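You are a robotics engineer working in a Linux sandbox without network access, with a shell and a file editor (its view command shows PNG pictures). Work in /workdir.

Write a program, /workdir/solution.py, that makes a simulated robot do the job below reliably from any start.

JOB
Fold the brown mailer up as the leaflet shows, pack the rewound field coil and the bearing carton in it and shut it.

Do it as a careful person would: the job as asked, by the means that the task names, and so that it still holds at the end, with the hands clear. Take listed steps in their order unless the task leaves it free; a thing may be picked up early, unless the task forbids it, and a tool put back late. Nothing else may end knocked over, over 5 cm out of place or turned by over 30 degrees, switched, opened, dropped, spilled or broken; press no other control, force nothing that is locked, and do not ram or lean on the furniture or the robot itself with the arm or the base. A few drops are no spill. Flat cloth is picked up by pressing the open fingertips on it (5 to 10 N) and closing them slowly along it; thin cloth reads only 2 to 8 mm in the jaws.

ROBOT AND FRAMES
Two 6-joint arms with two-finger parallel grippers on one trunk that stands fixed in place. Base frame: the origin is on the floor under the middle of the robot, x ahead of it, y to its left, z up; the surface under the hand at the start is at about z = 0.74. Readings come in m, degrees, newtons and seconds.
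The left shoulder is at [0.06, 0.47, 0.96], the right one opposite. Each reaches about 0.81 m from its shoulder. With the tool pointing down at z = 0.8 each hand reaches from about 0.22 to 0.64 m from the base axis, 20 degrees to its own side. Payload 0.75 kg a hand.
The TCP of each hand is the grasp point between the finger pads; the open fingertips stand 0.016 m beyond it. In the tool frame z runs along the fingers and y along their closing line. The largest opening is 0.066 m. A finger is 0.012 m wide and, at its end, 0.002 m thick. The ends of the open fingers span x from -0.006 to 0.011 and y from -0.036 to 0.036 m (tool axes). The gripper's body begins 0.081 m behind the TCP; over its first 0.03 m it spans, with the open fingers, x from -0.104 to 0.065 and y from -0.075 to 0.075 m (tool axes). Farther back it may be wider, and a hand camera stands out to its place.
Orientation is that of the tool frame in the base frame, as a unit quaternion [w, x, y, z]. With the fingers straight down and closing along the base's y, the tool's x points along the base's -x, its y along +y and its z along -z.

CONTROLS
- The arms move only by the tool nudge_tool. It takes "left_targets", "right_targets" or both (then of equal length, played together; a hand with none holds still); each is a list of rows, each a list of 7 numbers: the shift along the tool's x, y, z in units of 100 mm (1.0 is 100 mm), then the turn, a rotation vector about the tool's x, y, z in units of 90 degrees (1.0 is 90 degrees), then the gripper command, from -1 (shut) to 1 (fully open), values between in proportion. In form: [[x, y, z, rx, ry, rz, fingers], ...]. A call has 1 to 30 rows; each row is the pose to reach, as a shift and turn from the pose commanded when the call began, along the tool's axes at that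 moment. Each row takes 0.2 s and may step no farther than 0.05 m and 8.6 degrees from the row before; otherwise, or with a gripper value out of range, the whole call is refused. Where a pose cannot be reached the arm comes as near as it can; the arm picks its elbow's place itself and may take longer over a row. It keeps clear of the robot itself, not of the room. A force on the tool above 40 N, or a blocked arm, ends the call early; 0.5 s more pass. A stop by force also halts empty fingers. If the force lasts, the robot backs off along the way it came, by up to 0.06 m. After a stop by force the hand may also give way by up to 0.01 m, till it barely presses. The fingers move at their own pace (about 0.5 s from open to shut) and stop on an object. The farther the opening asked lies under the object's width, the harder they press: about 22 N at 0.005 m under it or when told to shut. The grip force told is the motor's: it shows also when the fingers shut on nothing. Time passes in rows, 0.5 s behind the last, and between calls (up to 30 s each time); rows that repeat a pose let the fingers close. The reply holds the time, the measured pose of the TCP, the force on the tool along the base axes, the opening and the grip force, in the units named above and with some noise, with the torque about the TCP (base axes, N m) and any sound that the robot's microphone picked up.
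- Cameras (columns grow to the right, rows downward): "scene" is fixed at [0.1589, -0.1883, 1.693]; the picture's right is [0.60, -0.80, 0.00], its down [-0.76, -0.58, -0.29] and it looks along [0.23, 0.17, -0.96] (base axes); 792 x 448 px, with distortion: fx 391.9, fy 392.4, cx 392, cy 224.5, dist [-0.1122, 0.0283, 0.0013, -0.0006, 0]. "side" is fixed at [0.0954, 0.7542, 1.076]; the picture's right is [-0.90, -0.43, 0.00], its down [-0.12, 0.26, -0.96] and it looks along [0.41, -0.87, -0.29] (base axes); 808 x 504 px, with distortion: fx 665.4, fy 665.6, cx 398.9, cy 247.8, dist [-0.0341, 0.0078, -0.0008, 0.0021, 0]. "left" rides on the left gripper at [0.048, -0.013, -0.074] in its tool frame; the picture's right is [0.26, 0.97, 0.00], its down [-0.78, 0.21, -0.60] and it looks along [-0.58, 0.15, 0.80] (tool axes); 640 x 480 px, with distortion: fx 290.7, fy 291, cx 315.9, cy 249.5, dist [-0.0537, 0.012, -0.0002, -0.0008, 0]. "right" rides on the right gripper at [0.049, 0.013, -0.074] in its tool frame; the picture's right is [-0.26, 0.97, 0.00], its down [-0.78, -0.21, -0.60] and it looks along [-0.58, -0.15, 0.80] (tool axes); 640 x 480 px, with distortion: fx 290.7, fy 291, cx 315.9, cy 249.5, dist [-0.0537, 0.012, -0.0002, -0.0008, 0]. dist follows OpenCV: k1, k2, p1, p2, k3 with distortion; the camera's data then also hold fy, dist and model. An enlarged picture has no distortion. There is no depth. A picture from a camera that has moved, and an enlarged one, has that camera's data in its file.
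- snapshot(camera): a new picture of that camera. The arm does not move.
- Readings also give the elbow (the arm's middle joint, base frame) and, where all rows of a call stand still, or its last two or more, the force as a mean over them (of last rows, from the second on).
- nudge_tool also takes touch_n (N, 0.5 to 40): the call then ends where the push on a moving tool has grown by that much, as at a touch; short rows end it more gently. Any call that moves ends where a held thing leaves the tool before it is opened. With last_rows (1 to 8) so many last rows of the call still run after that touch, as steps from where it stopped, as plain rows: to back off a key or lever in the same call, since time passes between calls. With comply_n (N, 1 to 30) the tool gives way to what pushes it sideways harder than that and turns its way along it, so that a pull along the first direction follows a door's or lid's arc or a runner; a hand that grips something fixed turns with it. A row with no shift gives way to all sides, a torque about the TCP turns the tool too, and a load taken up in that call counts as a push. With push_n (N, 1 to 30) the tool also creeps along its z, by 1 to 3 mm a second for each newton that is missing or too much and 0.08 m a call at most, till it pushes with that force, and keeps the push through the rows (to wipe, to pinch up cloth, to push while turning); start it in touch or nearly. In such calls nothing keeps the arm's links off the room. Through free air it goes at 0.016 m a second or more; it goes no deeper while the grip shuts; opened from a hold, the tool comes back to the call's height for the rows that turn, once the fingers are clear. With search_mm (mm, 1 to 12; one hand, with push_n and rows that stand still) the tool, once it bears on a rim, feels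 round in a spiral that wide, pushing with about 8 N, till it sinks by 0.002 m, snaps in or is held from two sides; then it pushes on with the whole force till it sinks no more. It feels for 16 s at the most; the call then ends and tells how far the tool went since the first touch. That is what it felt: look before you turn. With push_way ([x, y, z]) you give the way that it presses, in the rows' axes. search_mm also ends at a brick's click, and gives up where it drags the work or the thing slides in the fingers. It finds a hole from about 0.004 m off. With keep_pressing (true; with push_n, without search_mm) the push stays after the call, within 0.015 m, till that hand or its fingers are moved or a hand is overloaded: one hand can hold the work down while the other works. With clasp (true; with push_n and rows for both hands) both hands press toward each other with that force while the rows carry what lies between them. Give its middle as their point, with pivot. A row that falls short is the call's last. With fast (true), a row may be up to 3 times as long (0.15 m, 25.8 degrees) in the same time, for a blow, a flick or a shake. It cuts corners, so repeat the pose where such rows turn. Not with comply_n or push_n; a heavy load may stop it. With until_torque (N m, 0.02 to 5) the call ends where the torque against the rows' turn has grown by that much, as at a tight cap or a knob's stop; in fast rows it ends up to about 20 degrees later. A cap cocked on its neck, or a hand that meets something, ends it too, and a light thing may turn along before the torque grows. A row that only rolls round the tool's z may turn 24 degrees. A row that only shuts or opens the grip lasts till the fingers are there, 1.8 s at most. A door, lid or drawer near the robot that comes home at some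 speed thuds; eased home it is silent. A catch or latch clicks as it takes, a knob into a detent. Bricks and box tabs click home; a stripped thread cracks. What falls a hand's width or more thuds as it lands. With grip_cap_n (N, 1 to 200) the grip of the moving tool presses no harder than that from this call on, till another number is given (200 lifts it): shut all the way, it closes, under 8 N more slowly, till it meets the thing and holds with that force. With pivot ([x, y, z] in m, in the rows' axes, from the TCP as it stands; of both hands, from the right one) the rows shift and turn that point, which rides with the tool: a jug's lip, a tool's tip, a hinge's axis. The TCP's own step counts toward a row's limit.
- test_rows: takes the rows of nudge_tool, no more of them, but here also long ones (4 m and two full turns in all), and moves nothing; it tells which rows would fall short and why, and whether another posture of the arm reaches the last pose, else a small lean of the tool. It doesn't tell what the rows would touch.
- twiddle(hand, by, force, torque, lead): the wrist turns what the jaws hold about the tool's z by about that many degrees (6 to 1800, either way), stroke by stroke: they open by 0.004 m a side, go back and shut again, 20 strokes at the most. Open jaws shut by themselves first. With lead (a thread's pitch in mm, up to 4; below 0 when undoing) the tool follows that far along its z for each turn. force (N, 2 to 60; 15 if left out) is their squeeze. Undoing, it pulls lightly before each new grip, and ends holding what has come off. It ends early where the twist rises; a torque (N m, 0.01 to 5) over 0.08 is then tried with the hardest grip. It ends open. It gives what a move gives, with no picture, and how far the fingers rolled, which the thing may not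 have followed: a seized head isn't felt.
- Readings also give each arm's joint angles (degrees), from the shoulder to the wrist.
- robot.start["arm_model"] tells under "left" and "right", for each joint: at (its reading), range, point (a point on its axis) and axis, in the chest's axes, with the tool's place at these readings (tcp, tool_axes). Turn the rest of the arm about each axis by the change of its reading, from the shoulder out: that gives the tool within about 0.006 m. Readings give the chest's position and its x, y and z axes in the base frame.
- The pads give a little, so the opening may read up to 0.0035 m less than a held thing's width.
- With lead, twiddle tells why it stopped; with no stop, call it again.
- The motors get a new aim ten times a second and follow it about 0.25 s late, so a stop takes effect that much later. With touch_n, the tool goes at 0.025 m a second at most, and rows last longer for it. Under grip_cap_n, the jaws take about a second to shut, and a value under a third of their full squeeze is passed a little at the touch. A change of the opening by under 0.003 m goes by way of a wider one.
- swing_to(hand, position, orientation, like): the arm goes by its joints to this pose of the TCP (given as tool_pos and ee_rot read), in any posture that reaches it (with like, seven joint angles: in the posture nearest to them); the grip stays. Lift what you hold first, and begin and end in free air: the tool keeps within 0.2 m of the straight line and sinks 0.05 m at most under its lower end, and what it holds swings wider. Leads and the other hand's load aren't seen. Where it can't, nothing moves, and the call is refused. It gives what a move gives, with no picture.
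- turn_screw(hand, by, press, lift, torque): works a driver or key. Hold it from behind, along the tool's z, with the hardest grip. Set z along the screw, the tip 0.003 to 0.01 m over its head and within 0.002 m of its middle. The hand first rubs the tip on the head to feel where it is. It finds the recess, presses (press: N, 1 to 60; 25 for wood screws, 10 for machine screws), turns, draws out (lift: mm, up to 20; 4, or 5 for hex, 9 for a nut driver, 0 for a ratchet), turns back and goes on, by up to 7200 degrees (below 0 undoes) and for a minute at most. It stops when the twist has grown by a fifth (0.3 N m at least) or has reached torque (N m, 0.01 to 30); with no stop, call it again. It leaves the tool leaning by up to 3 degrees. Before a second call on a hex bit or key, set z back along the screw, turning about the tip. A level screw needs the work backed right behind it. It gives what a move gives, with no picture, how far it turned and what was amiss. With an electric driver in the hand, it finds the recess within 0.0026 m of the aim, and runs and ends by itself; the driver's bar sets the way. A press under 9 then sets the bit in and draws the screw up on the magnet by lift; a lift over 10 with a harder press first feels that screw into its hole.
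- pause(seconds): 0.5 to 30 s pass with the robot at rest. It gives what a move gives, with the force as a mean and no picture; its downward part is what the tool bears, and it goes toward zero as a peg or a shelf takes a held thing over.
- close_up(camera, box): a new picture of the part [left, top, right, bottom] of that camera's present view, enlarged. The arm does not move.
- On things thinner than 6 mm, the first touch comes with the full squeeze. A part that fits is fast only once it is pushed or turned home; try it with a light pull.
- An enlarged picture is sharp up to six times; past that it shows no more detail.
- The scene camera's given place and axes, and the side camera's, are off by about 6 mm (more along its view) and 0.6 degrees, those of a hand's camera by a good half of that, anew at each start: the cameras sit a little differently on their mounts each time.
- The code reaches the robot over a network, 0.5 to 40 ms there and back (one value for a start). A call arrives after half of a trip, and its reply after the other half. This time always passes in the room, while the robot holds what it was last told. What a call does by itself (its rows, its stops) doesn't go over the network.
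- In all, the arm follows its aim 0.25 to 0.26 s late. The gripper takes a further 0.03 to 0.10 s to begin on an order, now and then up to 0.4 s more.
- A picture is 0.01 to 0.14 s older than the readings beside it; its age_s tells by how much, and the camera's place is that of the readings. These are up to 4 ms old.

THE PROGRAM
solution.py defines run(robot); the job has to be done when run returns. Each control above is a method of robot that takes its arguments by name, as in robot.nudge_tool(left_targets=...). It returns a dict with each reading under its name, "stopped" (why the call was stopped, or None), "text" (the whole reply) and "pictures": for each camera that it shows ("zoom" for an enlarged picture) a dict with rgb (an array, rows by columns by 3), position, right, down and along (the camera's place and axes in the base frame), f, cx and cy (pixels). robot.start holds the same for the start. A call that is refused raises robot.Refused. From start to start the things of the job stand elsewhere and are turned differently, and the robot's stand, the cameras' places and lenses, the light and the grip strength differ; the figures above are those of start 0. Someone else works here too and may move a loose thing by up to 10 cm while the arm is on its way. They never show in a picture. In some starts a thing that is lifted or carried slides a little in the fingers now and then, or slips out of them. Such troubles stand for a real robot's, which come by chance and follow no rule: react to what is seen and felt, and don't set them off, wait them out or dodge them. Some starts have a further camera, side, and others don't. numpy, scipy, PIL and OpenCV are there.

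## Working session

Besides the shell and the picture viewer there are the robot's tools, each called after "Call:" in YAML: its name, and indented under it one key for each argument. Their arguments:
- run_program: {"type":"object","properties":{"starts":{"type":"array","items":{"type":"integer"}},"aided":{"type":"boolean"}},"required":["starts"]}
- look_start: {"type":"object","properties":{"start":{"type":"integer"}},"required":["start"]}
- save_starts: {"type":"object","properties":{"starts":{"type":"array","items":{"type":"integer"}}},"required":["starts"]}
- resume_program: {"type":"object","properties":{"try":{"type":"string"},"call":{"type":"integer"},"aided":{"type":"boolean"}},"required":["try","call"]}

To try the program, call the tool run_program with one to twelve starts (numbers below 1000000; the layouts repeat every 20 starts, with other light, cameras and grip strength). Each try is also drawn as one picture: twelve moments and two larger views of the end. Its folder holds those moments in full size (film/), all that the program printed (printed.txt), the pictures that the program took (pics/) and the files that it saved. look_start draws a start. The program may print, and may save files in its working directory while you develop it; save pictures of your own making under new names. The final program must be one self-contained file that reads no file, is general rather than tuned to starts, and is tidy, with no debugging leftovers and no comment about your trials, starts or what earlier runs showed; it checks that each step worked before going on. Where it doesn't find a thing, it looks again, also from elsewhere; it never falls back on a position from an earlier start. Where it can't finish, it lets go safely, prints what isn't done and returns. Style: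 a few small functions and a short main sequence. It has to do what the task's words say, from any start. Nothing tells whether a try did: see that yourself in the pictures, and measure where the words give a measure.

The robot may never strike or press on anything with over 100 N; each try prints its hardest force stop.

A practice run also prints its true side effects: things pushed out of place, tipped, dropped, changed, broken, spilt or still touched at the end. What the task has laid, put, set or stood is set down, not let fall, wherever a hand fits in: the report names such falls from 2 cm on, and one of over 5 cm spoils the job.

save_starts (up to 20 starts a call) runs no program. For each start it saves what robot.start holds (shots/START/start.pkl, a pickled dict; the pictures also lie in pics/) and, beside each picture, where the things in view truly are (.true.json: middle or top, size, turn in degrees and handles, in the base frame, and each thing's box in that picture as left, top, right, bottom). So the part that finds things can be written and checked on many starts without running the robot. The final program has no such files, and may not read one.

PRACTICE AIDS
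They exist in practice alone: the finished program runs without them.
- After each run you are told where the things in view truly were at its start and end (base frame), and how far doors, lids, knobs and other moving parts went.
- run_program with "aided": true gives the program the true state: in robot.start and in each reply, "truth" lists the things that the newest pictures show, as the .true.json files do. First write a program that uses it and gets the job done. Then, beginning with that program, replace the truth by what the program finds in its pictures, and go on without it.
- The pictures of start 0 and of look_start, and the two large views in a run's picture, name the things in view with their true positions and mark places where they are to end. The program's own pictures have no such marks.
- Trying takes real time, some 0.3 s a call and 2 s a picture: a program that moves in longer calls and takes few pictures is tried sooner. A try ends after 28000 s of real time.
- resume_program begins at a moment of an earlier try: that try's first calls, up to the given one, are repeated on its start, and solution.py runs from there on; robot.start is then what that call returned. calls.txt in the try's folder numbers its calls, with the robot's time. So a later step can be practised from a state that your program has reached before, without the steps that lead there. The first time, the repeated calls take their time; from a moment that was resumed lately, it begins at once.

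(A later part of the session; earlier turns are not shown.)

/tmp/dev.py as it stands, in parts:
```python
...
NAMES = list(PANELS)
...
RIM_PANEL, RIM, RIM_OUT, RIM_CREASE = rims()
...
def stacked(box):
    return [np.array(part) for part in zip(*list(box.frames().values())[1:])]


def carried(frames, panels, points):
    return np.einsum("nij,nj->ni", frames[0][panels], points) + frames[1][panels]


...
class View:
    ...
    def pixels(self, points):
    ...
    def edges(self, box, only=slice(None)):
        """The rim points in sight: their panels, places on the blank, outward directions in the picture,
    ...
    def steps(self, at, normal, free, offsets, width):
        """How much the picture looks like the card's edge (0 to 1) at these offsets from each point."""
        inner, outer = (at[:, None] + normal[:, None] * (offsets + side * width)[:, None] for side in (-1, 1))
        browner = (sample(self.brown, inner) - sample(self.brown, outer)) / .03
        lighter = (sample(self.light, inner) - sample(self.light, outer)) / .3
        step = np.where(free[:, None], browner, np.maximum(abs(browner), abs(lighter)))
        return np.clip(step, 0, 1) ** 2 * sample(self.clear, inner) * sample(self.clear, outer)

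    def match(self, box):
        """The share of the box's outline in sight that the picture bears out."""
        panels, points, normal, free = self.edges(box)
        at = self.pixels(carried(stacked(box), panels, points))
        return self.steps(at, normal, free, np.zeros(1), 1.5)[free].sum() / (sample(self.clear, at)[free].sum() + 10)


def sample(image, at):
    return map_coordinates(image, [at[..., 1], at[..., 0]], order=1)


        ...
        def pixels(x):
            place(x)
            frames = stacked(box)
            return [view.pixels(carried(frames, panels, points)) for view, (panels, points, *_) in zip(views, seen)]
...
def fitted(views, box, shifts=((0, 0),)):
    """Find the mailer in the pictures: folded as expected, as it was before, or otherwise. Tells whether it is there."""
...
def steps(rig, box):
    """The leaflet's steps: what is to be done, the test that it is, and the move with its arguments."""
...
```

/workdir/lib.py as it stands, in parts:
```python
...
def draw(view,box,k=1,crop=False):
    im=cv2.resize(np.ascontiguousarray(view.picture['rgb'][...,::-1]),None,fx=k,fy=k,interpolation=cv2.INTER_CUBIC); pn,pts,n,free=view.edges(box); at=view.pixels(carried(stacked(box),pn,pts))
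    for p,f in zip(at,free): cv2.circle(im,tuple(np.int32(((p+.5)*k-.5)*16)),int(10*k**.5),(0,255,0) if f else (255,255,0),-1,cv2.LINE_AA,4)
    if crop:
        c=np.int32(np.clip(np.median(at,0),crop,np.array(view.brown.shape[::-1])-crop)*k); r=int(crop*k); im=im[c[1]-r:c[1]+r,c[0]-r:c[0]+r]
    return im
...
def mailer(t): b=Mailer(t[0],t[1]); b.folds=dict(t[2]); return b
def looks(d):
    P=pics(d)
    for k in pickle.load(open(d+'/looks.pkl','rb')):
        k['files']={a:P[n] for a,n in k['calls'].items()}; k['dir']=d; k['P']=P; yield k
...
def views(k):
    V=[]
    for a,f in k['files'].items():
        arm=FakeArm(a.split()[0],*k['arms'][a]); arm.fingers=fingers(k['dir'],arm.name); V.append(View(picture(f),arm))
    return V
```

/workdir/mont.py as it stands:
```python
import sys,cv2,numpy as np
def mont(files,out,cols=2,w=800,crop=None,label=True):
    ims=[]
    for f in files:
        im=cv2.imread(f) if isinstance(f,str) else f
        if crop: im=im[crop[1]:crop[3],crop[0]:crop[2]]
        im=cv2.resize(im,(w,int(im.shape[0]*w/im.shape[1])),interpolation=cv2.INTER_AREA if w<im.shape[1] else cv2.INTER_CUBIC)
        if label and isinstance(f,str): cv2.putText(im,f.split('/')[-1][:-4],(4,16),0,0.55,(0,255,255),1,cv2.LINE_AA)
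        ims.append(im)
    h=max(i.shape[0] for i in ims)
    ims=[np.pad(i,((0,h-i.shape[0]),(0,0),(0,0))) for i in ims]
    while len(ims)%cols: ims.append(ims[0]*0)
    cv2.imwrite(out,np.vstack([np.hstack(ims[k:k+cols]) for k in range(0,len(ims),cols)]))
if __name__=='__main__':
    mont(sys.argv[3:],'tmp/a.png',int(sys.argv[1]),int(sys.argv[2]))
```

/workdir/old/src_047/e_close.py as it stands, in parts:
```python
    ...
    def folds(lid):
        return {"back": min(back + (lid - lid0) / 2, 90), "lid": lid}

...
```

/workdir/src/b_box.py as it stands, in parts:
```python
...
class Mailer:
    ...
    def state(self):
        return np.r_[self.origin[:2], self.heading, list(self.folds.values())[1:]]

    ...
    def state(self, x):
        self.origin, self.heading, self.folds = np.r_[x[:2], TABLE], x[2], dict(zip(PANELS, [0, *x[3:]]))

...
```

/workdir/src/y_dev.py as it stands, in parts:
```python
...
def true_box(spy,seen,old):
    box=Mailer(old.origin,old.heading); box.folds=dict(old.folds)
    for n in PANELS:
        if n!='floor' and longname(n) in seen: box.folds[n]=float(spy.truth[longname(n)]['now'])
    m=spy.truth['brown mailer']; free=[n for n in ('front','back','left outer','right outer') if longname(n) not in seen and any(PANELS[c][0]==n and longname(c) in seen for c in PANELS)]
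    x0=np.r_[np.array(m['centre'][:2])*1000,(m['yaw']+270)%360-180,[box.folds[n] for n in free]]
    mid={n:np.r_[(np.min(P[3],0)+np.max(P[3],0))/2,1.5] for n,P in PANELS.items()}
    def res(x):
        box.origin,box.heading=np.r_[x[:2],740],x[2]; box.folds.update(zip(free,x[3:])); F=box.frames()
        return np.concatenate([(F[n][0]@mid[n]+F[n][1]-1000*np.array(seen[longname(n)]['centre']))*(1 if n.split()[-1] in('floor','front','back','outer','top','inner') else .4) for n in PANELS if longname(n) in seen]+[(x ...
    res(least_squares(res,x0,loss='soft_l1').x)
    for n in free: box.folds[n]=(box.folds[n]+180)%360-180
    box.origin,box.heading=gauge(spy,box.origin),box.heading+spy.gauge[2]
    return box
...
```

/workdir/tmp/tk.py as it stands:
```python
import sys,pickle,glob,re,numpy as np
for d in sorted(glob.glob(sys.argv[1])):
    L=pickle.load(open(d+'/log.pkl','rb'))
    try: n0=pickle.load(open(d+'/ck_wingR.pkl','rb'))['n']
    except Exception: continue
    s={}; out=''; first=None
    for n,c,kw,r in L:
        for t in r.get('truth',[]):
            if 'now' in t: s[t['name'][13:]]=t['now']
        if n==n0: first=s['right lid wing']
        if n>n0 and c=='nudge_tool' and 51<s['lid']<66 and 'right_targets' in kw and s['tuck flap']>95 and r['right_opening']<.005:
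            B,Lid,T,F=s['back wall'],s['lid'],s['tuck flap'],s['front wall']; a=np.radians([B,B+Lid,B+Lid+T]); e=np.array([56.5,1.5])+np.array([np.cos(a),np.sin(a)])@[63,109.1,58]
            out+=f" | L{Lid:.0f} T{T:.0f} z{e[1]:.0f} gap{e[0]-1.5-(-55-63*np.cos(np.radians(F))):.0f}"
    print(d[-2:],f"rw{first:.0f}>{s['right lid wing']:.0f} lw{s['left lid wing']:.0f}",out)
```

```bash
cd /workdir; d=runs/056_start14660; grep -E '^(--|##|==)' $d/lines.txt | cut -c1-210; echo; awk '/== back/,/^-- look 24[0-9]|^-- look 25[0-9]/' $d/lines.txt | cut -c1-170 | head -70
```

```text
-- look 34 warm (351,38,20)  m[0.71 0.83] ERR  coil[ 472 -202] rton[ 358 -247]
== warm 34
-- look 46 front (343,39,-3) li=3 m[0.64 0.81] ERR  coil[ 472 -201] rton[ 357 -248]
-- look 58 front (354,48,-26)  m[0.73 0.82] ERR  coil[ 472 -201] rton[ 358 -247]
-- look 70 front (362,59,-39) li=3 m[0.71 0.8 ] ERR  coil[ 472 -202] rton[ 358 -247]
-- look 93 front (364,58,-40) F=13 m[0.66 0.82] ERR  coil[ 472 -202] rton[ 358 -247]
-- look 118 front (365,56,-40) F=87 lfe=-11 rfe=-11 m[0.71 0.83] ERR  coil[ 472 -202] rton[ 357 -248]
== front 118
-- look 134 back (335,42,-3) F=86 lfe=-12 rfe=-11 m[0.7  0.82] ERR  coil[ 472 -201] rton[ 357 -247]
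-- look 165 back (336,48,-1) F=77 B=55 T=-4 lfe=-11 rfe=-11 m[0.73 0.78] ERR  coil[ 472 -201] rton[ 357 -247]
-- look 188 back (334,48,-2) F=57 B=89 lfe=-9 lbe=-14 lt=-4 li=5 rfe=-4 rbe=-14 ri=4 m[0.65 0.64] ERR F-19 rfe+7 coil[ 472 -202] rton[ 357 -247]
== back 188
-- look 200 earsL (333,66,-21) F=76 B=78 lfe=-10 lbe=-14 lt=-4 li=7 rfe=-10 rbe=-12 ri=4 m[0.72 0.73] ERR li+7 coil[ 474 -202] rton[ 358 -247]
-- look 212 earsL (324,97,-34) F=77 B=66 lfe=-11 lbe=-9 li=5 rfe=-12 rbe=-10 m[0.6  0.77] ERR  coil[ 472 -202] rton[ 358 -247]
-- look 224 earsL (346,86,-40) F=83 B=53 T=-3 lfe=-11 lbe=-6 li=3 rfe=-8 rbe=-6 m[0.61 0.59] ERR  coil[ 472 -202] rton[ 357 -247]
-- look 236 earsL (362,59,-39) F=83 B=55 lfe=-12 lbe=-6 li=3 rfe=-7 rbe=-7 m[0.61 0.74] ERR  coil[ 472 -202] rton[ 358 -247]
## fold_ears: a place is out of the left arm's reach
-- look 252 earsL (362,58,-39) F=83 B=59 lfe=-12 lbe=-8 li=3 rfe=-7 rbe=-9 m[0.63 0.71] ERR  coil[ 472 -201] rton[ 358 -248]
-- look 269 earsL (332,42,-3) F=86 B=59 lfe=-12 lbe=-10 li=4 rfe=-8 rbe=-10 ri=3 m[0.73 0.8 ] ERR  coil[ 472 -202] rton[ 357 -247]
## fold_ears: right hand out of reach, approached as far as the arm can
-- look 284 earsL (332,41,-3) F=86 B=60 lfe=-12 lbe=-10 rfe=-8 rbe=-10 m[0.73 0.8 ] ERR  coil[ 472 -202] rton[ 358 -247]
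## fold_ears: right hand out of reach, approached as far as the arm can
-- look 299 earsL (330,40,-3) F=86 B=60 lfe=-12 lbe=-10 li=3 rfe=-8 rbe=-10 m[0.73 0.8 ] ERR  coil[ 472 -202] rton[ 358 -247]
## fold_ears: right hand out of reach, approached as far as the arm can
-- look 314 earsL (330,41,-3) F=86 B=60 lfe=-12 lbe=-10 li=4 rfe=-8 rbe=-10 m[0.74 0.79] ERR  coil[ 472 -202] rton[ 357 -247]
## fold_ears: right hand out of reach, approached as far as the arm can
-- look 329 earsL (329,39,-3) F=86 B=61 lfe=-12 lbe=-10 li=4 rfe=-8 rbe=-10 m[0.74 0.82] ERR  coil[ 472 -202] rton[ 358 -247]
-- look 346 earsL (335,41,-2) F=86 B=61 lfe=-13 lbe=-10 li=5 rfe=-8 rbe=-10 m[0.73 0.78] ERR  coil[ 472 -202] rton[ 358 -247]
-- look 374 earsL (334,41,-1) F=78 B=71 T=6 lfe=89 lbe=90 rfe=-8 rbe=-11 m[0.79 0.85] ERR  coil[ 472 -202] rton[ 358 -247]
== earsL 374
-- look 390 earsR (349,41,-0) F=86 B=70 T=5 lfe=90 lbe=89 li=4 rfe=-8 rbe=-11 m[0.72 0.85] ERR  coil[ 473 -202] rton[ 358 -247]
-- look 418 earsR (349,40,-0) F=77 B=68 lfe=90 lbe=90 rfe=89 rbe=86 m[0.73 0.87] ERR  coil[ 472 -202] rton[ 357 -247]
== earsR 418
-- look 434 sideL (336,44,-2) F=86 B=69 lfe=90 lbe=90 rfe=89 rbe=85 m[0.77 0.85] ERR  coil[ 473 -202] rton[ 358 -247]
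-- look 460 sideL (336,45,-2) F=86 B=68 T=3 lfe=90 lbe=91 lo=47 lt=36 li=7 rfe=89 rbe=85 ri=6 m[0.61 0.86] ERR lt+6 li-7 coil[ 474 -202] rton[ 358 -247]
-- look 502 sideL (336,44,-2) F=88 B=74 lfe=90 lbe=92 lo=47 lt=39 li=65 rfe=89 rbe=86 ri=4 m[0.65 0.87] ERR  coil[ 474 -202] rton[ 358 -247]
-- look 520 sideL (346,41,-1) F=87 B=73 T=4 lfe=90 lbe=92 lo=47 lt=34 li=69 rfe=88 rbe=85 ri=3 m[0.6  0.86] ERR  coil[ 472 -202] rton[ 357 -247]
-- look 563 sideL (347,40,-1) F=88 B=76 T=5 lfe=90 lbe=93 lo=49 lt=36 li=60 rfe=88 rbe=85 m[0.61 0.76] ERR li-13 coil[ 472 -202] rton[ 358 -247]
-- look 606 sideL (349,41,-1) F=88 B=76 T=5 lfe=90 lbe=92 lo=50 lt=36 li=68 rfe=88 rbe=85 ri=3 m[0.6 0.8] ERR  coil[ 472 -201] rton[ 358 -247]
-- look 652 sideL (350,43,-1) F=87 B=76 T=4 lfe=90 lbe=94 lo=49 lt=36 li=55 rfe=88 rbe=84 ri=3 m[0.59 0.75] ERR lbe+7 li-19 coil[ 472 -201] rton[ 357 -247]
-- look 695 sideL (350,41,-1) F=88 B=76 T=5 lfe=90 lbe=93 lo=51 lt=32 li=55 rfe=87 rbe=84 m[0.63 0.73] ERR li-19 coil[ 472 -202] rton[ 358 -247]

== back 188
189 t360 L14 tip(-26,130,65.4) e(-0.5,-0.1,1.4) op0.0 R14 tip(28,-130,63.9) e(1.9,-0.2,-0.1) op0.0 | 
190 t361 L3 tip(-26,130,12.4) e(-0.3,0.3,0.4) op0.0 R3 tip(47,-127,32.1) e(20.7,2.1,20.0) op0.0 | B=72 rbe=-12 rw=7 ro=2 at=(329,46,4,h0,t2)
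191 t362 L3 tip(-26,132,4.1) e(-0.2,1.8,0.2) op0.0 R3 tip(28,-132,4.5) e(1.9,-2.0,0.5) op0.0 | B=74 lt=0 li=1 rw=0 ro=0 rt=1 at=(327,46,0,h0,t0)
192 t366 L13 tip(-28,130,4.5) e(-1.8,0.1,0.5) op0.0 R13 tip(42,-128,4.9) e(15.6,1.4,0.8) op0.0 | lt=1 at=(341,51,1,h-21,t0)
193 t367 L4 tip(-27,131,60.4) e(-1.1,1.3,-3.5) op0.0 R4 tip(27,-132,58.8) e(0.7,-2.3,-5.2) op0.0 | rw=1 at=(331,65,1,h-21,t0)
194 t370 L14 tip(-116,190,144.7) e(0.6,1.1,0.3) op65.8 R14 tip(150,-242,140.2) e(-1.2,-1.6,-4.2) op65.8 | 
197 t372 L7 tip(-150,54,266.8) e(0.8,-3.3,2.3) op65.8 R7 tip(-8,-174,262.1) e(-3.3,1.4,-2.4) op65.8 | L=-1
200 t375 L8 tip(-119,187,145.2) e(-2.3,-1.2,0.8) op65.8 R8 tip(151,-241,141.7) e(-0.3,-0.9,-2.7) op65.8 | 
-- look 200 earsL (333,66,-21) F=76 B=78 lfe=-10 lbe=-14 lt=-4 li=7 rfe=-10 rbe=-12 ri=4 m[0.72 0.73] ERR li+7 coil[ 474 -202] rton[ 358 -247]
201 t380 L14 tip(-25,131,63.9) e(0.6,0.8,-0.0) op0.0 R14 tip(23,-130,60.5) e(-3.0,0.1,-3.5) op0.2 | 
202 t381 L3 tip(-26,130,11.4) e(-0.1,-0.0,-0.6) op0.0 R3 tip(29,-130,11.1) e(2.9,-0.2,-0.9) op0.2 | lbe=-12 rbe=-10 rw=-4 ro=1 at=(318,80,5,h-25,t5)
203 t382 L3 tip(-27,131,3.9) e(-1.4,1.2,-0.1) op0.0 R3 tip(30,-131,7.7) e(4.4,-0.9,3.7) op0.2 | lbe=-10 rbe=-11 rw=-5 at=(316,82,1,h-25,t0)
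204 t385 L11 tip(-27,133,4.4) e(-0.9,2.6,0.4) op0.0 R11 tip(35,-127,6.3) e(9.4,2.2,2.3) op0.2 | B=67 rbe=-17 rw=-13 ro=0 at=(322,93,1,h-35,t0)
205 t386 L4 tip(-26,128,61.2) e(0.1,-1.8,-2.7) op0.0 R4 tip(25,-132,62.2) e(-0.9,-1.7,-1.8) op0.2 | B=66 rbe=-10 rw=-2 at=(322,96,1,h-33,t0)
206 t390 L14 tip(-137,165,143.0) e(0.6,0.3,-1.4) op66.0 R14 tip(188,-222,143.3) e(0.6,0.4,-1.1) op65.6 | 
209 t392 L7 tip(-153,32,261.2) e(-0.0,0.9,-3.3) op66.0 R7 tip(23,-181,267.0) e(-1.2,-1.0,2.5) op65.6 | L=-2
212 t394 L8 tip(-136,168,144.1) e(1.2,3.1,-0.3) op66.0 R8 tip(189,-223,141.6) e(1.7,-1.4,-2.8) op65.6 | 
-- look 212 earsL (324,97,-34) F=77 B=66 lfe=-11 lbe=-9 li=5 rfe=-12 rbe=-10 m[0.6  0.77] ERR  coil[ 472 -202] rton[ 358 -247]
213 t399 L14 tip(-27,129,64.5) e(-0.7,-1.3,0.5) op0.0 R14 tip(22,-128,63.5) e(-3.6,1.9,-0.5) op0.0 | at=(323,98,3,h-32,t3)
214 t400 L3 tip(-26,130,13.3) e(-0.2,0.0,1.3) op0.0 R3 tip(25,-130,9.9) e(-0.8,0.2,-2.1) op0.0 | lbe=-4 rfe=-6 rbe=-4 rt=0 at=(308,124,8,h-34,t8)
215 t401 L3 tip(-27,130,4.7) e(-1.4,-0.0,0.8) op0.0 R3 tip(25,-132,4.9) e(-1.0,-2.2,1.0) op0.0 | lo=2 lt=6 li=5 rfe=-2 rt=1 at=(308,124,1,h-34,t0)
216 t404 L9 tip(-26,129,4.7) e(-0.2,-0.8,0.7) op0.0 R9 tip(35,-134,4.1) e(8.1,-3.8,0.3) op0.0 | F=82 lo=0 lt=0 li=0 rfe=-8 at=(345,85,1,h-39,t0)
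217 t405 L4 tip(-26,130,64.0) e(-0.4,-0.2,-0.0) op0.0 R4 tip(26,-131,65.4) e(0.3,-1.4,1.4) op0.0 | lbe=-7 rbe=-7 at=(344,86,1,h-39,t0)
218 t408 L14 tip(-143,158,144.0) e(1.2,-1.3,-0.4) op65.8 R14 tip(178,-229,145.6) e(-2.4,-1.3,1.2) op65.8 | 
221 t410 L7 tip(-160,24,265.7) e(-0.6,-1.2,1.3) op65.8 R7 tip(18,-188,263.6) e(0.3,-2.1,-0.9) op65.8 | B=55
224 t413 L8 tip(-144,157,144.5) e(-0.4,-2.1,0.1) op65.8 R8 tip(181,-228,142.0) e(0.9,-0.5,-2.4) op65.8 | 
-- look 224 earsL (346,86,-40) F=83 B=53 T=-3 lfe=-11 lbe=-6 li=3 rfe=-8 rbe=-6 m[0.61 0.59] ERR  coil[ 472 -202] rton[ 357 -247]
225 t417 L14 tip(-27,129,63.4) e(-1.3,-0.7,-0.6) op0.0 R14 tip(24,-131,64.4) e(-2.0,-1.3,0.4) op0.1 | 
226 t418 L3 tip(-28,130,11.9) e(-1.5,-0.0,-0.1) op0.0 R3 tip(25,-134,13.3) e(-1.4,-4.2,1.3) op0.1 | rbe=-6 at=(345,85,5,h-39,t4)
227 t420 L3 tip(-29,130,4.3) e(-3.3,-0.3,0.3) op0.0 R3 tip(26,-135,4.6) e(-0.6,-4.8,0.7) op0.1 | lbe=-5 rbe=-5 at=(345,85,0,h-39,t0)
228 t421 L5 tip(-27,132,4.8) e(-0.8,1.7,0.8) op0.0 R5 tip(31,-132,4.5) e(4.6,-1.7,0.6) op0.1 | lbe=-6 rbe=-6 at=(360,59,0,h-39,t0)
229 t423 L4 tip(-28,128,63.1) e(-2.2,-1.6,-0.9) op0.0 R4 tip(28,-130,63.2) e(1.9,0.4,-0.8) op0.1 | lbe=-7 rbe=-7 at=(360,58,1,h-39,t0)
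230 t426 L14 tip(-145,160,144.9) e(-0.6,1.0,0.5) op65.8 R14 tip(182,-226,145.5) e(1.4,1.6,1.1) op65.6 | 
233 t428 L7 tip(-159,25,265.4) e(0.5,-0.2,0.9) op65.8 R7 tip(18,-185,268.7) e(1.2,1.0,4.2) op65.6 | B=54
236 t430 L8 tip(-146,159,142.0) e(-1.4,-0.6,-2.4) op65.8 R8 tip(180,-232,142.6) e(-0.8,-4.0,-1.8) op65.6 | 
-- look 236 earsL (362,59,-39) F=83 B=55 lfe=-12 lbe=-6 li=3 rfe=-7 rbe=-7 m[0.61 0.74] ERR  coil[ 472 -202] rton[ 358 -247]
237 t434 R9 tip(-18,-28,97.2) e(-2.5,-3.0,-2.1) op0.1 | 
239 t435 R4 tip(-15,-26,10.4) e(-0.1,-0.6,-0.8) op0.1 | 
240 t436 R3 tip(-15,-26,4.7) e(0.2,-0.7,0.5) op0.1 | B=55 at=(360,58,0,h-39,t0)
241 t437 R1 tip(-15,-26,4.6) e(0.6,-0.7,0.5) op0.1 | 
## fold_ears: a place is out of the left arm's reach
242 t438 R1 tip(-15,-24,5.6) e(-0.3,0.8,1.3) op0.1 | B=57 rbe=-8 at=(360,59,0,h-39,t0)
243 t439 R3 tip(-15,-25,5.6) e(-0.3,-0.1,-0.7) op0.1 | B=58 at=(360,58,0,h-39,t0)
244 t440 R4 tip(-15,-24,66.2) e(-0.2,0.6,-3.8) op0.1 | 
245 t443 R9 tip(164,-199,141.5) e(3.0,3.0,-0.7) op0.1 | 
246 t444 L2 tip(-144,159,142.4) e(0.1,0.5,-2.0) op65.8 R2 tip(175,-232,144.8) e(2.7,2.1,0.4) op65.7 | 
249 t446 L7 tip(-162,27,266.0) e(-0.0,2.1,1.5) op65.8 R7 tip(13,-188,267.6) e(2.3,1.7,3.1) op65.7 | 
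252 t448 L8 tip(-145,156,145.1) e(-1.0,-2.5,0.7) op65.8 R8 tip(171,-237,143.5) e(-1.3,-2.2,-0.9) op65.7 | 
-- look 252 earsL (362,58,-39) F=83 B=59 lfe=-12 lbe=-8 li=3 rfe=-7 rbe=-9 m[0.63 0.71] ERR  coil[ 472 -201] rton[ 358 -248]
```

```bash
cd /workdir; python3 tmp/tk.py 'runs/056_*' | cut -c1-200
```

```text
82 rw91>89 lw91  | L58 T98 z67 gap-2 | L56 T98 z70 gap-2 | L56 T98 z70 gap-2 | L63 T100 z56 gap1 | L65 T100 z52 gap1
04 rw90>89 lw95  | L57 T99 z69 gap-1 | L56 T99 z71 gap-0 | L64 T100 z55 gap1 | L65 T100 z52 gap1
29 rw91>90 lw91  | L56 T100 z69 gap1 | L54 T101 z74 gap2 | L63 T101 z57 gap2 | L64 T101 z54 gap2 | L64 T99 z55 gap1
```

```bash
cd /workdir; cat lib.py | cut -c1-240; echo ----; cat tmp/ev.py | cut -c1-260; echo ----; cat tmp/show.py | cut -c1-260
```

```text
import glob,pickle,os,sys,numpy as np
src=''.join(open(f).read() for f in sorted(glob.glob('/workdir/src/*.py'))); open('/tmp/dev.py','w').write(src)
exec(compile(src,'/tmp/dev.py','exec'))
np.set_printoptions(precision=2,suppress=True,linewidth=190)
def draw(view,box,k=1,crop=False):
    im=cv2.resize(np.ascontiguousarray(view.picture['rgb'][...,::-1]),None,fx=k,fy=k,interpolation=cv2.INTER_CUBIC); pn,pts,n,free=view.edges(box); at=view.pixels(carried(stacked(box),pn,pts))
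    for p,f in zip(at,free): cv2.circle(im,tuple(np.int32(((p+.5)*k-.5)*16)),int(10*k**.5),(0,255,0) if f else (255,255,0),-1,cv2.LINE_AA,4)
    if crop:
        c=np.int32(np.clip(np.median(at,0),crop,np.array(view.brown.shape[::-1])-crop)*k); r=int(crop*k); im=im[c[1]-r:c[1]+r,c[0]-r:c[0]+r]
    return im
import json,cv2
from mont import mont
def pics(d):
    L=pickle.load(open(d+'/log.pkl','rb')); F=[f for f in sorted(glob.glob(d+'/pics/*.png'),key=lambda f:int(os.path.basename(f).split('_')[0])) if not os.path.basename(f).startswith('000')]
    S=[n for n,c,kw,r in L if c in('snapshot','close_up')]; return dict(zip(S,F[len(F)-len(S):]))
def picture(f): return dict(json.load(open(f[:-3]+'json')),rgb=cv2.imread(f)[...,::-1].copy())
class FakeArm(Arm):
    def __init__(s,name,errors,q): s.name,s.side,s.errors,s.q,s.fingers=name,1 if name=='left' else -1,errors,q,0
def mailer(t): b=Mailer(t[0],t[1]); b.folds=dict(t[2]); return b
def looks(d):
    P=pics(d)
    for k in pickle.load(open(d+'/looks.pkl','rb')):
        k['files']={a:P[n] for a,n in k['calls'].items()}; k['dir']=d; k['P']=P; yield k
import functools
@functools.cache
def fingers(d,name):
    F=[f for f in pics(d).values() if f.endswith(name+'.png')][:8]; a=FakeArm(name,np.zeros(17),np.zeros(6))
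    return np.float32(np.mean([View(picture(f),a).dark for f in F],0)>.45)
def views(k):
    V=[]
    for a,f in k['files'].items():
        arm=FakeArm(a.split()[0],*k['arms'][a]); arm.fingers=fingers(k['dir'],arm.name); V.append(View(picture(f),arm))
    return V
----
import sys,time; sys.path.insert(0,'.')
import lib
from lib import *
from multiprocessing import Pool
cv2.setNumThreads(1)
o=dict(a.split('=') for a in sys.argv[2:]); step=int(o.pop('n',1)); use=eval(o.pop('use','slice(None)')); only=o.pop('only',''); lim=float(o.pop('lim',9)); kick=float(o.pop('kick',0)); mode=o.pop('mode','')
for k,v in o.items(): setattr(lib,k,eval(v))
def one(k,folds=None):
    V=views(k)[use]; b=mailer(k['before']); t=mailer(k['true']); t0=time.process_time(); rng=np.random.default_rng(max(k['calls'].values()))
    if folds: b.folds=dict(folds)
    if kick: a=rng.uniform(0,360); b.origin=b.origin+kick*np.array([cos(a),sin(a),0]); b.heading+=rng.uniform(-.3,.3)*kick
    b.expected=k['expected']; r=fitted(V,b); seen=np.array([1,1,1]+[longname(n) in k['seen'] for n in NAMES[1:]],bool)
    return k['dir'][-2:],max(k['calls'].values()),k['step'],np.where(seen,b.state-t.state,np.nan),np.where(seen,getattr(b,'rough',b.state)-t.state,np.nan),t.state,time.process_time()-t0,min(b.matches.values()),b.folds
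def seq(K):
    R=[]
    for k in K: R.append(one(k,R and R[-1][-1]))
    return R
KK=[[k for k in looks(d) if k['kind']=='look' and only in k['step']] for g in sys.argv[1].split(',') for d in sorted(glob.glob('runs/'+g+'*'))]
if mode=='fail': KK=[[dict(a,before=a['true'],expected=b['expected']) for a,b in zip(K,K[1:]) if b['expected']] for K in KK]
if mode=='blind': KK=[[dict(a,expected={}) for a in K if a['expected']] for K in KK]
R=sum(Pool(2).map(seq,KK,1),[]) if mode=='seq' else Pool(2).map(one,sum(KK,[])[::step],1); pickle.dump(R,open('tmp/ev.pkl','wb')); N=['x','y','h']+[SHORT[n] for n in NAMES[1:]]
print(mode,len(R),'looks; s each',np.mean([r[6] for r in R]).round(1),'match',np.percentile([r[7] for r in R],[0,10,50]))
for j,t in (3,'final'),:
    E=np.array([r[j] for r in R]); print(t,' '.join(f'{n}:{np.sqrt(np.nanmean(e**2)):.1f}' for n,e in zip(N,E.T)))
L=[lim/2.5]*3+[lim*(2 if n in('lt','li','rt','ri') else 1) for n in N[3:]]
bad=[(r,[i for i in range(19) if abs(r[3][i])>L[i] and not (r[5][5]>80 and N[i] in('lw','rw','T'))]) for r in R]; bad=[b for b in bad if b[1]]; print(len(bad),'bad')
for r,I in bad[:14]: print(*r[:3],f'm{r[7]:.2f}',' '.join(f'{N[i]}={r[5][i]+r[3][i]:.0f}/{r[5][i]:.0f}' for i in I))
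----
import sys; sys.path.insert(0,'.')
from lib import *
ims=[]
for a in sys.argv[1:]:
    d,n=a.split(':'); k=[k for k in looks(glob.glob('runs/'+d)[0]) if k['calls'] and 0<=int(n)-max(k['calls'].values())<=2][-1]; V=views(k); b=mailer(k['before']); b.expected=k['expected']; fitted(V,b); print('rough',b.rough.round(),'\nfinal',b.state.round(),'
    for v in V:
        im=draw(v,b); c=cv2.resize(v.card,None,fx=2,fy=2); im[c>0]=im[c>0]*[.5,.7,1]; im[c==0]=im[c==0]*[1,.6,.6]; ims.append(im)
mont(ims,'tmp/a.png',4,470)
```

```bash
cd /workdir; export OMP_NUM_THREADS=1 OPENBLAS_NUM_THREADS=1; cat > tmp/show.py <<'E'
import sys; sys.path.insert(0,'.')
from lib import *
ims=[]
for a in sys.argv[1:]:
    d,n=a.split(':'); k=[k for k in looks(glob.glob('runs/'+d)[0]) if k['calls'] and 0<=int(n)-max(k['calls'].values())<=2][-1]; V=views(k); b=mailer(k['before']); b.expected=k['expected']; print(fitted(V,b),b.matches,'\nfinal',b.state.round(),'\ntrue ',mailer(k['true']).state.round(),[round(v.match(mailer(k['true'])),2) for v in V],[round(v.match(b),2) for v in V])
    for v in V: ims.append(draw(v,b))
    for v in V:
        c=cv2.resize(v.card,None,fx=2,fy=2); ims.append(cv2.cvtColor(np.uint8((c+1)*127),cv2.COLOR_GRAY2BGR))
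mont(ims,'tmp/a.png',4,400)
E
python3 tmp/show.py '056*14660:188'
```

```text
True {'left': np.float32(0.6496892), 'right': np.float32(0.6425967)} 
final [334.  48.  -2.  57.  89.   0.   2.  -9. -14.   1.  -0.  -4.   5.  -4. -14.   2.  -1.  -1.   4.] 
true  [334.  47.  -2.  76.  88.   2.   0. -11. -14.   1.   0.  -1.   0. -11. -14.   2.   0.   0.  -0.] [np.float32(0.77), np.float32(0.83), np.float32(0.56), np.float32(0.69)] [np.float32(0.65), np.float32(0.64), np.float32(0.7), np.float32(0.76)]
```

View /workdir/tmp/a.png

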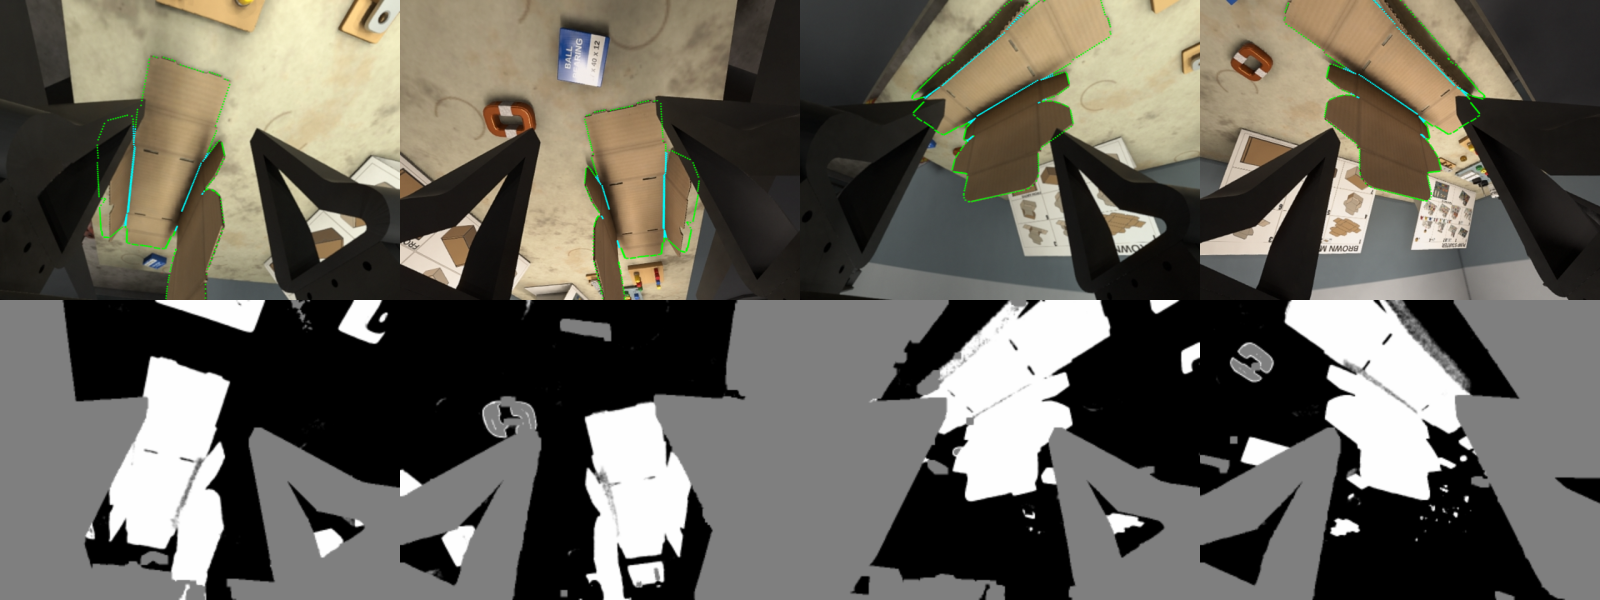

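```bash
cd /workdir; export OMP_NUM_THREADS=1 OPENBLAS_NUM_THREADS=1; python3 - <<'E'
import glob,re,collections
C=collections.Counter(); n=0; big=[]
for d in sorted(glob.glob('/workdir/runs/05[346]_*')):
    for l in open(d+'/lines.txt'):
        if l.startswith('-- look'):
            n+=1; e=l.split('ERR')[1].split('coil')[0].split()
            for x in e:
                m=re.match(r'([a-zA-Z]+)([+-]\d+)',x); k,v=m[1],int(m[2])
                if (abs(v)>=9 and k not in('li','ri','lt','rt')) or (k in 'xyh' and abs(v)>=4):
                    if ' lid ' in l and k in('rw','lw','T'): continue
                    big.append(f"{d[-6:].strip('start_')}:{l.split()[2]}{l.split()[3]}:{x}")
print(n,len(big),' '.join(big))
E
d=runs/056_start18029; grep -E '^(--|##|==)' $d/lines.txt | cut -c1-130 | sed -n '8,22p'; awk '/^-- look/{c++} c==8' $d/lines.txt | cut -c1-170 | head -22
```

```text
480 9 27:670lid:L-9 27:687lid:L-10 27:720lid:L-10 27:754lid:L-9 37:611lid:L-10 37:628lid:L-9 37:645lid:L-10 37:662lid:L-10 14660:188back:F-19
== front 115
-- look 131 back (336,41,-2) F=86 lfe=-11 lo=-3 li=7 rfe=-11 ri=4 m[0.65 0.66] ERR li+7 coil[ 416 -323] rton[ 569 -222]
-- look 161 back (339,47,-0) F=76 B=55 T=-6 lfe=-12 li=8 rfe=-10 ri=3 m[0.67 0.66] ERR li+8 coil[ 414 -324] rton[ 568 -222]
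-- look 184 back (333,47,-2) F=75 B=87 lfe=-12 lbe=-10 li=6 rfe=-10 rbe=-10 ri=4 m[0.61 0.7 ] ERR  coil[ 416 -323] rton[ 569 -222]
== back 184
-- look 200 earsL (351,42,0) F=86 B=84 T=3 lfe=-12 lbe=-9 lo=-4 li=10 rfe=-11 rbe=-10 ri=3 m[0.71 0.7 ] ERR li+10 coil[ 416 -323] 
-- look 228 earsL (350,41,0) F=77 B=78 T=7 lfe=88 lbe=88 lo=-5 li=7 rfe=-11 rbe=-10 ri=4 m[0.78 0.72] ERR T+7 li+7 coil[ 416 -324]
== earsL 228
-- look 256 earsR (350,42,0) F=78 B=79 T=4 lfe=88 lbe=89 lo=-5 lt=5 li=3 rfe=88 rbe=92 rt=-3 m[0.77 0.71] ERR  coil[ 416 -324] rto
== earsR 256
-- look 282 sideL (351,41,-0) F=86 B=80 T=5 lfe=88 lbe=90 lo=47 lt=34 li=5 rfe=88 rbe=88 ri=4 m[0.69 0.78] ERR  coil[ 416 -324] rt
-- look 324 sideL (353,41,-0) F=90 B=87 lfe=90 lbe=90 lo=89 lt=87 li=91 rfe=87 rbe=92 ri=5 m[0.81 0.71] ERR  coil[ 416 -324] rton[
== sideL 324
-- look 350 sideR (354,41,-0) F=89 B=86 lfe=90 lbe=89 lo=91 lt=87 li=91 rfe=87 rbe=94 ro=45 rt=36 ri=7 m[0.82 0.63] ERR  coil[ 414
-- look 392 sideR (356,41,-1) F=89 B=90 lfe=90 lbe=90 lo=91 lt=87 li=91 rfe=90 rbe=90 ro=91 rt=84 ri=92 m[0.85 0.69] ERR  coil[ 41
-- look 161 back (339,47,-0) F=76 B=55 T=-6 lfe=-12 li=8 rfe=-10 ri=3 m[0.67 0.66] ERR li+8 coil[ 414 -324] rton[ 568 -222]
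162 t287 L26 tip(1,180,94.7) e(0.7,-0.0,-0.0) op66.0 | 
164 t288 L4 tip(1,181,11.6) e(0.6,0.5,-0.1) op66.0 | 
165 t290 L3 tip(-1,183,4.3) e(-0.7,2.4,-0.3) op65.9 | at=(349,46,1,h-1,t0)
166 t290 L1 tip(-2,183,4.0) e(-1.6,3.3,-0.6) op65.5 | at=(348,47,0,h-1,t0)
167 t297 R30 tip(130,-166,133.2) e(0.3,0.1,-0.2) op46.0 | at=(348,47,1,h-1,t0)
168 t298 R3 tip(103,-184,123.7) e(0.2,-0.4,-1.1) op46.0 | 
169 t300 R6 tip(98,-72,75.6) e(-1.5,1.2,-0.7) op46.0 | B=55
170 t301 R6 tip(56,-75,81.9) e(0.3,-0.8,-3.0) op46.4 | B=74
171 t303 R5 tip(19,-79,68.4) e(-2.8,-1.3,-1.5) op46.5 | B=100 at=(345,46,1,h-2,t0)
172 t304 R5 tip(-7,-83,40.7) e(-7.2,-1.1,-3.5) op46.5 | 
173 t306 R5 tip(-3,-88,25.8) e(3.9,-2.9,9.7) op48.6 | lbe=-6 rbe=-6 at=(345,46,0,h-2,t0)
174 t330 | lbe=-20 rbe=-20 at=(343,46,0,h-3,t0)
175 t335 R18 tip(53,-175,96.7) e(1.3,-0.2,-2.4) op45.8 | lbe=-9 rbe=-9 at=(343,46,1,h-3,t0)
176 t336 L4 tip(-0,181,94.3) e(-0.5,0.8,-0.4) op66.0 | 
177 t342 L30 tip(0,210,126.1) e(-0.7,0.5,-0.9) op66.0 R30 tip(13,-280,144.4) e(0.5,-0.4,0.0) op65.7 | 
178 t345 L8 tip(10,225,144.5) e(0.1,-0.5,0.1) op66.0 R8 tip(12,-280,144.4) e(0.1,-0.6,-0.0) op65.7 | 
181 t347 L7 tip(-88,133,264.9) e(0.3,0.3,0.4) op66.0 R7 tip(-86,-142,264.8) e(0.7,0.4,0.3) op65.7 | 
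184 t349 L8 tip(9,226,145.5) e(-1.2,0.8,1.1) op66.0 R8 tip(12,-279,144.2) e(-0.3,0.4,-0.2) op65.7 | 
```

```bash
cd /workdir; export OMP_NUM_THREADS=1 OPENBLAS_NUM_THREADS=1; cat > tmp/fs.py <<'E'
import sys; sys.path.insert(0,'.')
from lib import *
from multiprocessing import Pool
cv2.setNumThreads(1)
def one(k):
    V=views(k); b=mailer(k['true']); b.state=k['got']; F0=b.folds['front']; out=[]
    def evidence(angle):
        b.folds['front'],total=angle,0
        for view in V:
            panels,points,normal,free=view.edges(b,RIM_PANEL==NAMES.index('front'))
            at=view.pixels(carried(stacked(b),panels,points))
            total+=(view.steps(at,normal,free,np.arange(-1,2),1.5).max(1)-.4*sample(view.clear,at)).sum()
        return total
    A=np.arange(48,100,2.); E=np.array([evidence(a) for a in A])
    return k['dir'][-5:],max(k['calls'].values()),k['true'][2]['front'],F0,A[E.argmax()],E.max(),evidence(F0),evidence(k['true'][2]['front'])
K=[k for d in sorted(glob.glob('runs/056*')) for k in looks(d) if k['kind']=='look' and k['true'][2]['front']>50 and k['true'][2]['right outer']<25 and max(k['calls'].values())<400]
R=Pool(2).map(one,K)
print(' | '.join(f"{r[1]} t{r[2]:.0f} got{r[3]:.0f} scan{r[4]:.0f} ({r[5]:.0f},{r[6]:.0f},{r[7]:.0f})" for r in R))
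E
python3 tmp/fs.py
```

```text
117 t86 got87 scan86 (167,164,166) | 133 t85 got86 scan84 (134,131,136) | 164 t76 got77 scan76 (82,83,82) | 187 t76 got57 scan76 (55,12,55) | 199 t76 got76 scan76 (109,109,109) | 211 t76 got77 scan74 (113,104,108) | 223 t82 got83 scan80 (139,133,136) | 235 t82 got83 scan80 (174,168,169) | 251 t82 got83 scan80 (173,167,169) | 268 t85 got86 scan84 (133,132,135) | 283 t85 got86 scan86 (131,130,134) | 298 t85 got86 scan86 (128,129,132) | 313 t85 got86 scan86 (132,131,134) | 328 t85 got86 scan86 (129,127,134) | 345 t86 got86 scan86 (138,134,140) | 373 t77 got78 scan76 (113,104,113) | 389 t85 got86 scan84 (149,146,149) | 115 t87 got88 scan86 (174,169,172) | 131 t85 got86 scan84 (113,112,113) | 163 t78 got78 scan76 (99,99,102) | 186 t74 got74 scan74 (51,52,51) | 204 t84 got85 scan84 (131,128,129) | 232 t76 got77 scan76 (127,126,124) | 260 t77 got77 scan76 (121,127,127) | 286 t85 got86 scan84 (133,130,132) | 329 t90 got90 scan90 (128,126,132) | 127 t86 got87 scan86 (176,172,175) | 143 t85 got85 scan84 (83,86,84) | 173 t76 got77 scan76 (18,12,18) | 196 t76 got77 scan76 (33,28,31) | 212 t85 got86 scan84 (97,98,98) | 240 t76 got77 scan76 (73,66,66) | 268 t77 got77 scan76 (87,77,81) | 294 t85 got85 scan84 (118,114,117) | 336 t88 got89 scan88 (117,112,115) | 114 t86 got87 scan86 (161,134,158) | 130 t85 got86 scan84 (55,43,59) | 160 t75 got76 scan76 (-1,3,2) | 183 t75 got75 scan74 (-17,-16,-15) | 199 t85 got86 scan84 (76,45,71) | 227 t76 got77 scan76 (49,42,49) | 255 t77 got78 scan78 (69,69,71) | 281 t85 got86 scan84 (89,77,91) | 323 t89 got90 scan90 (93,91,99)
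```

```bash
cd /workdir; export OMP_NUM_THREADS=1 OPENBLAS_NUM_THREADS=1; sed -e 's/A=np.arange(48,100,2.)/A=np.arange(-24,120,4.)/' -e "s/ and k\['true'\]\[2\]\['right outer'\]<25 and max(k\['calls'\].values())<400//" -e '$d' tmp/fs.py > tmp/fs2.py; cat >> tmp/fs2.py <<'E'
print(len(R),' | '.join(f"{r[0]} {r[1]} t{r[2]:.0f} got{r[3]:.0f} scan{r[4]:.0f} ({r[5]:.0f},{r[6]:.0f},{r[7]:.0f})" for r in R if abs(r[4]-r[2])>4 or r[5]>r[6]+12))
E
python3 tmp/fs2.py
```

```text
78 14660 187 t76 got57 scan76 (55,12,55) | 15782 424 t90 got89 scan88 (134,120,110) | 15782 449 t89 got89 scan88 (133,117,115) | 18029 183 t75 got75 scan-24 (-8,-16,-15) | 18029 199 t85 got86 scan84 (76,45,71) | 18029 391 t88 got89 scan88 (100,76,99) | 18029 416 t88 got89 scan88 (94,78,93) | 18029 439 t88 got89 scan88 (89,70,93)
```

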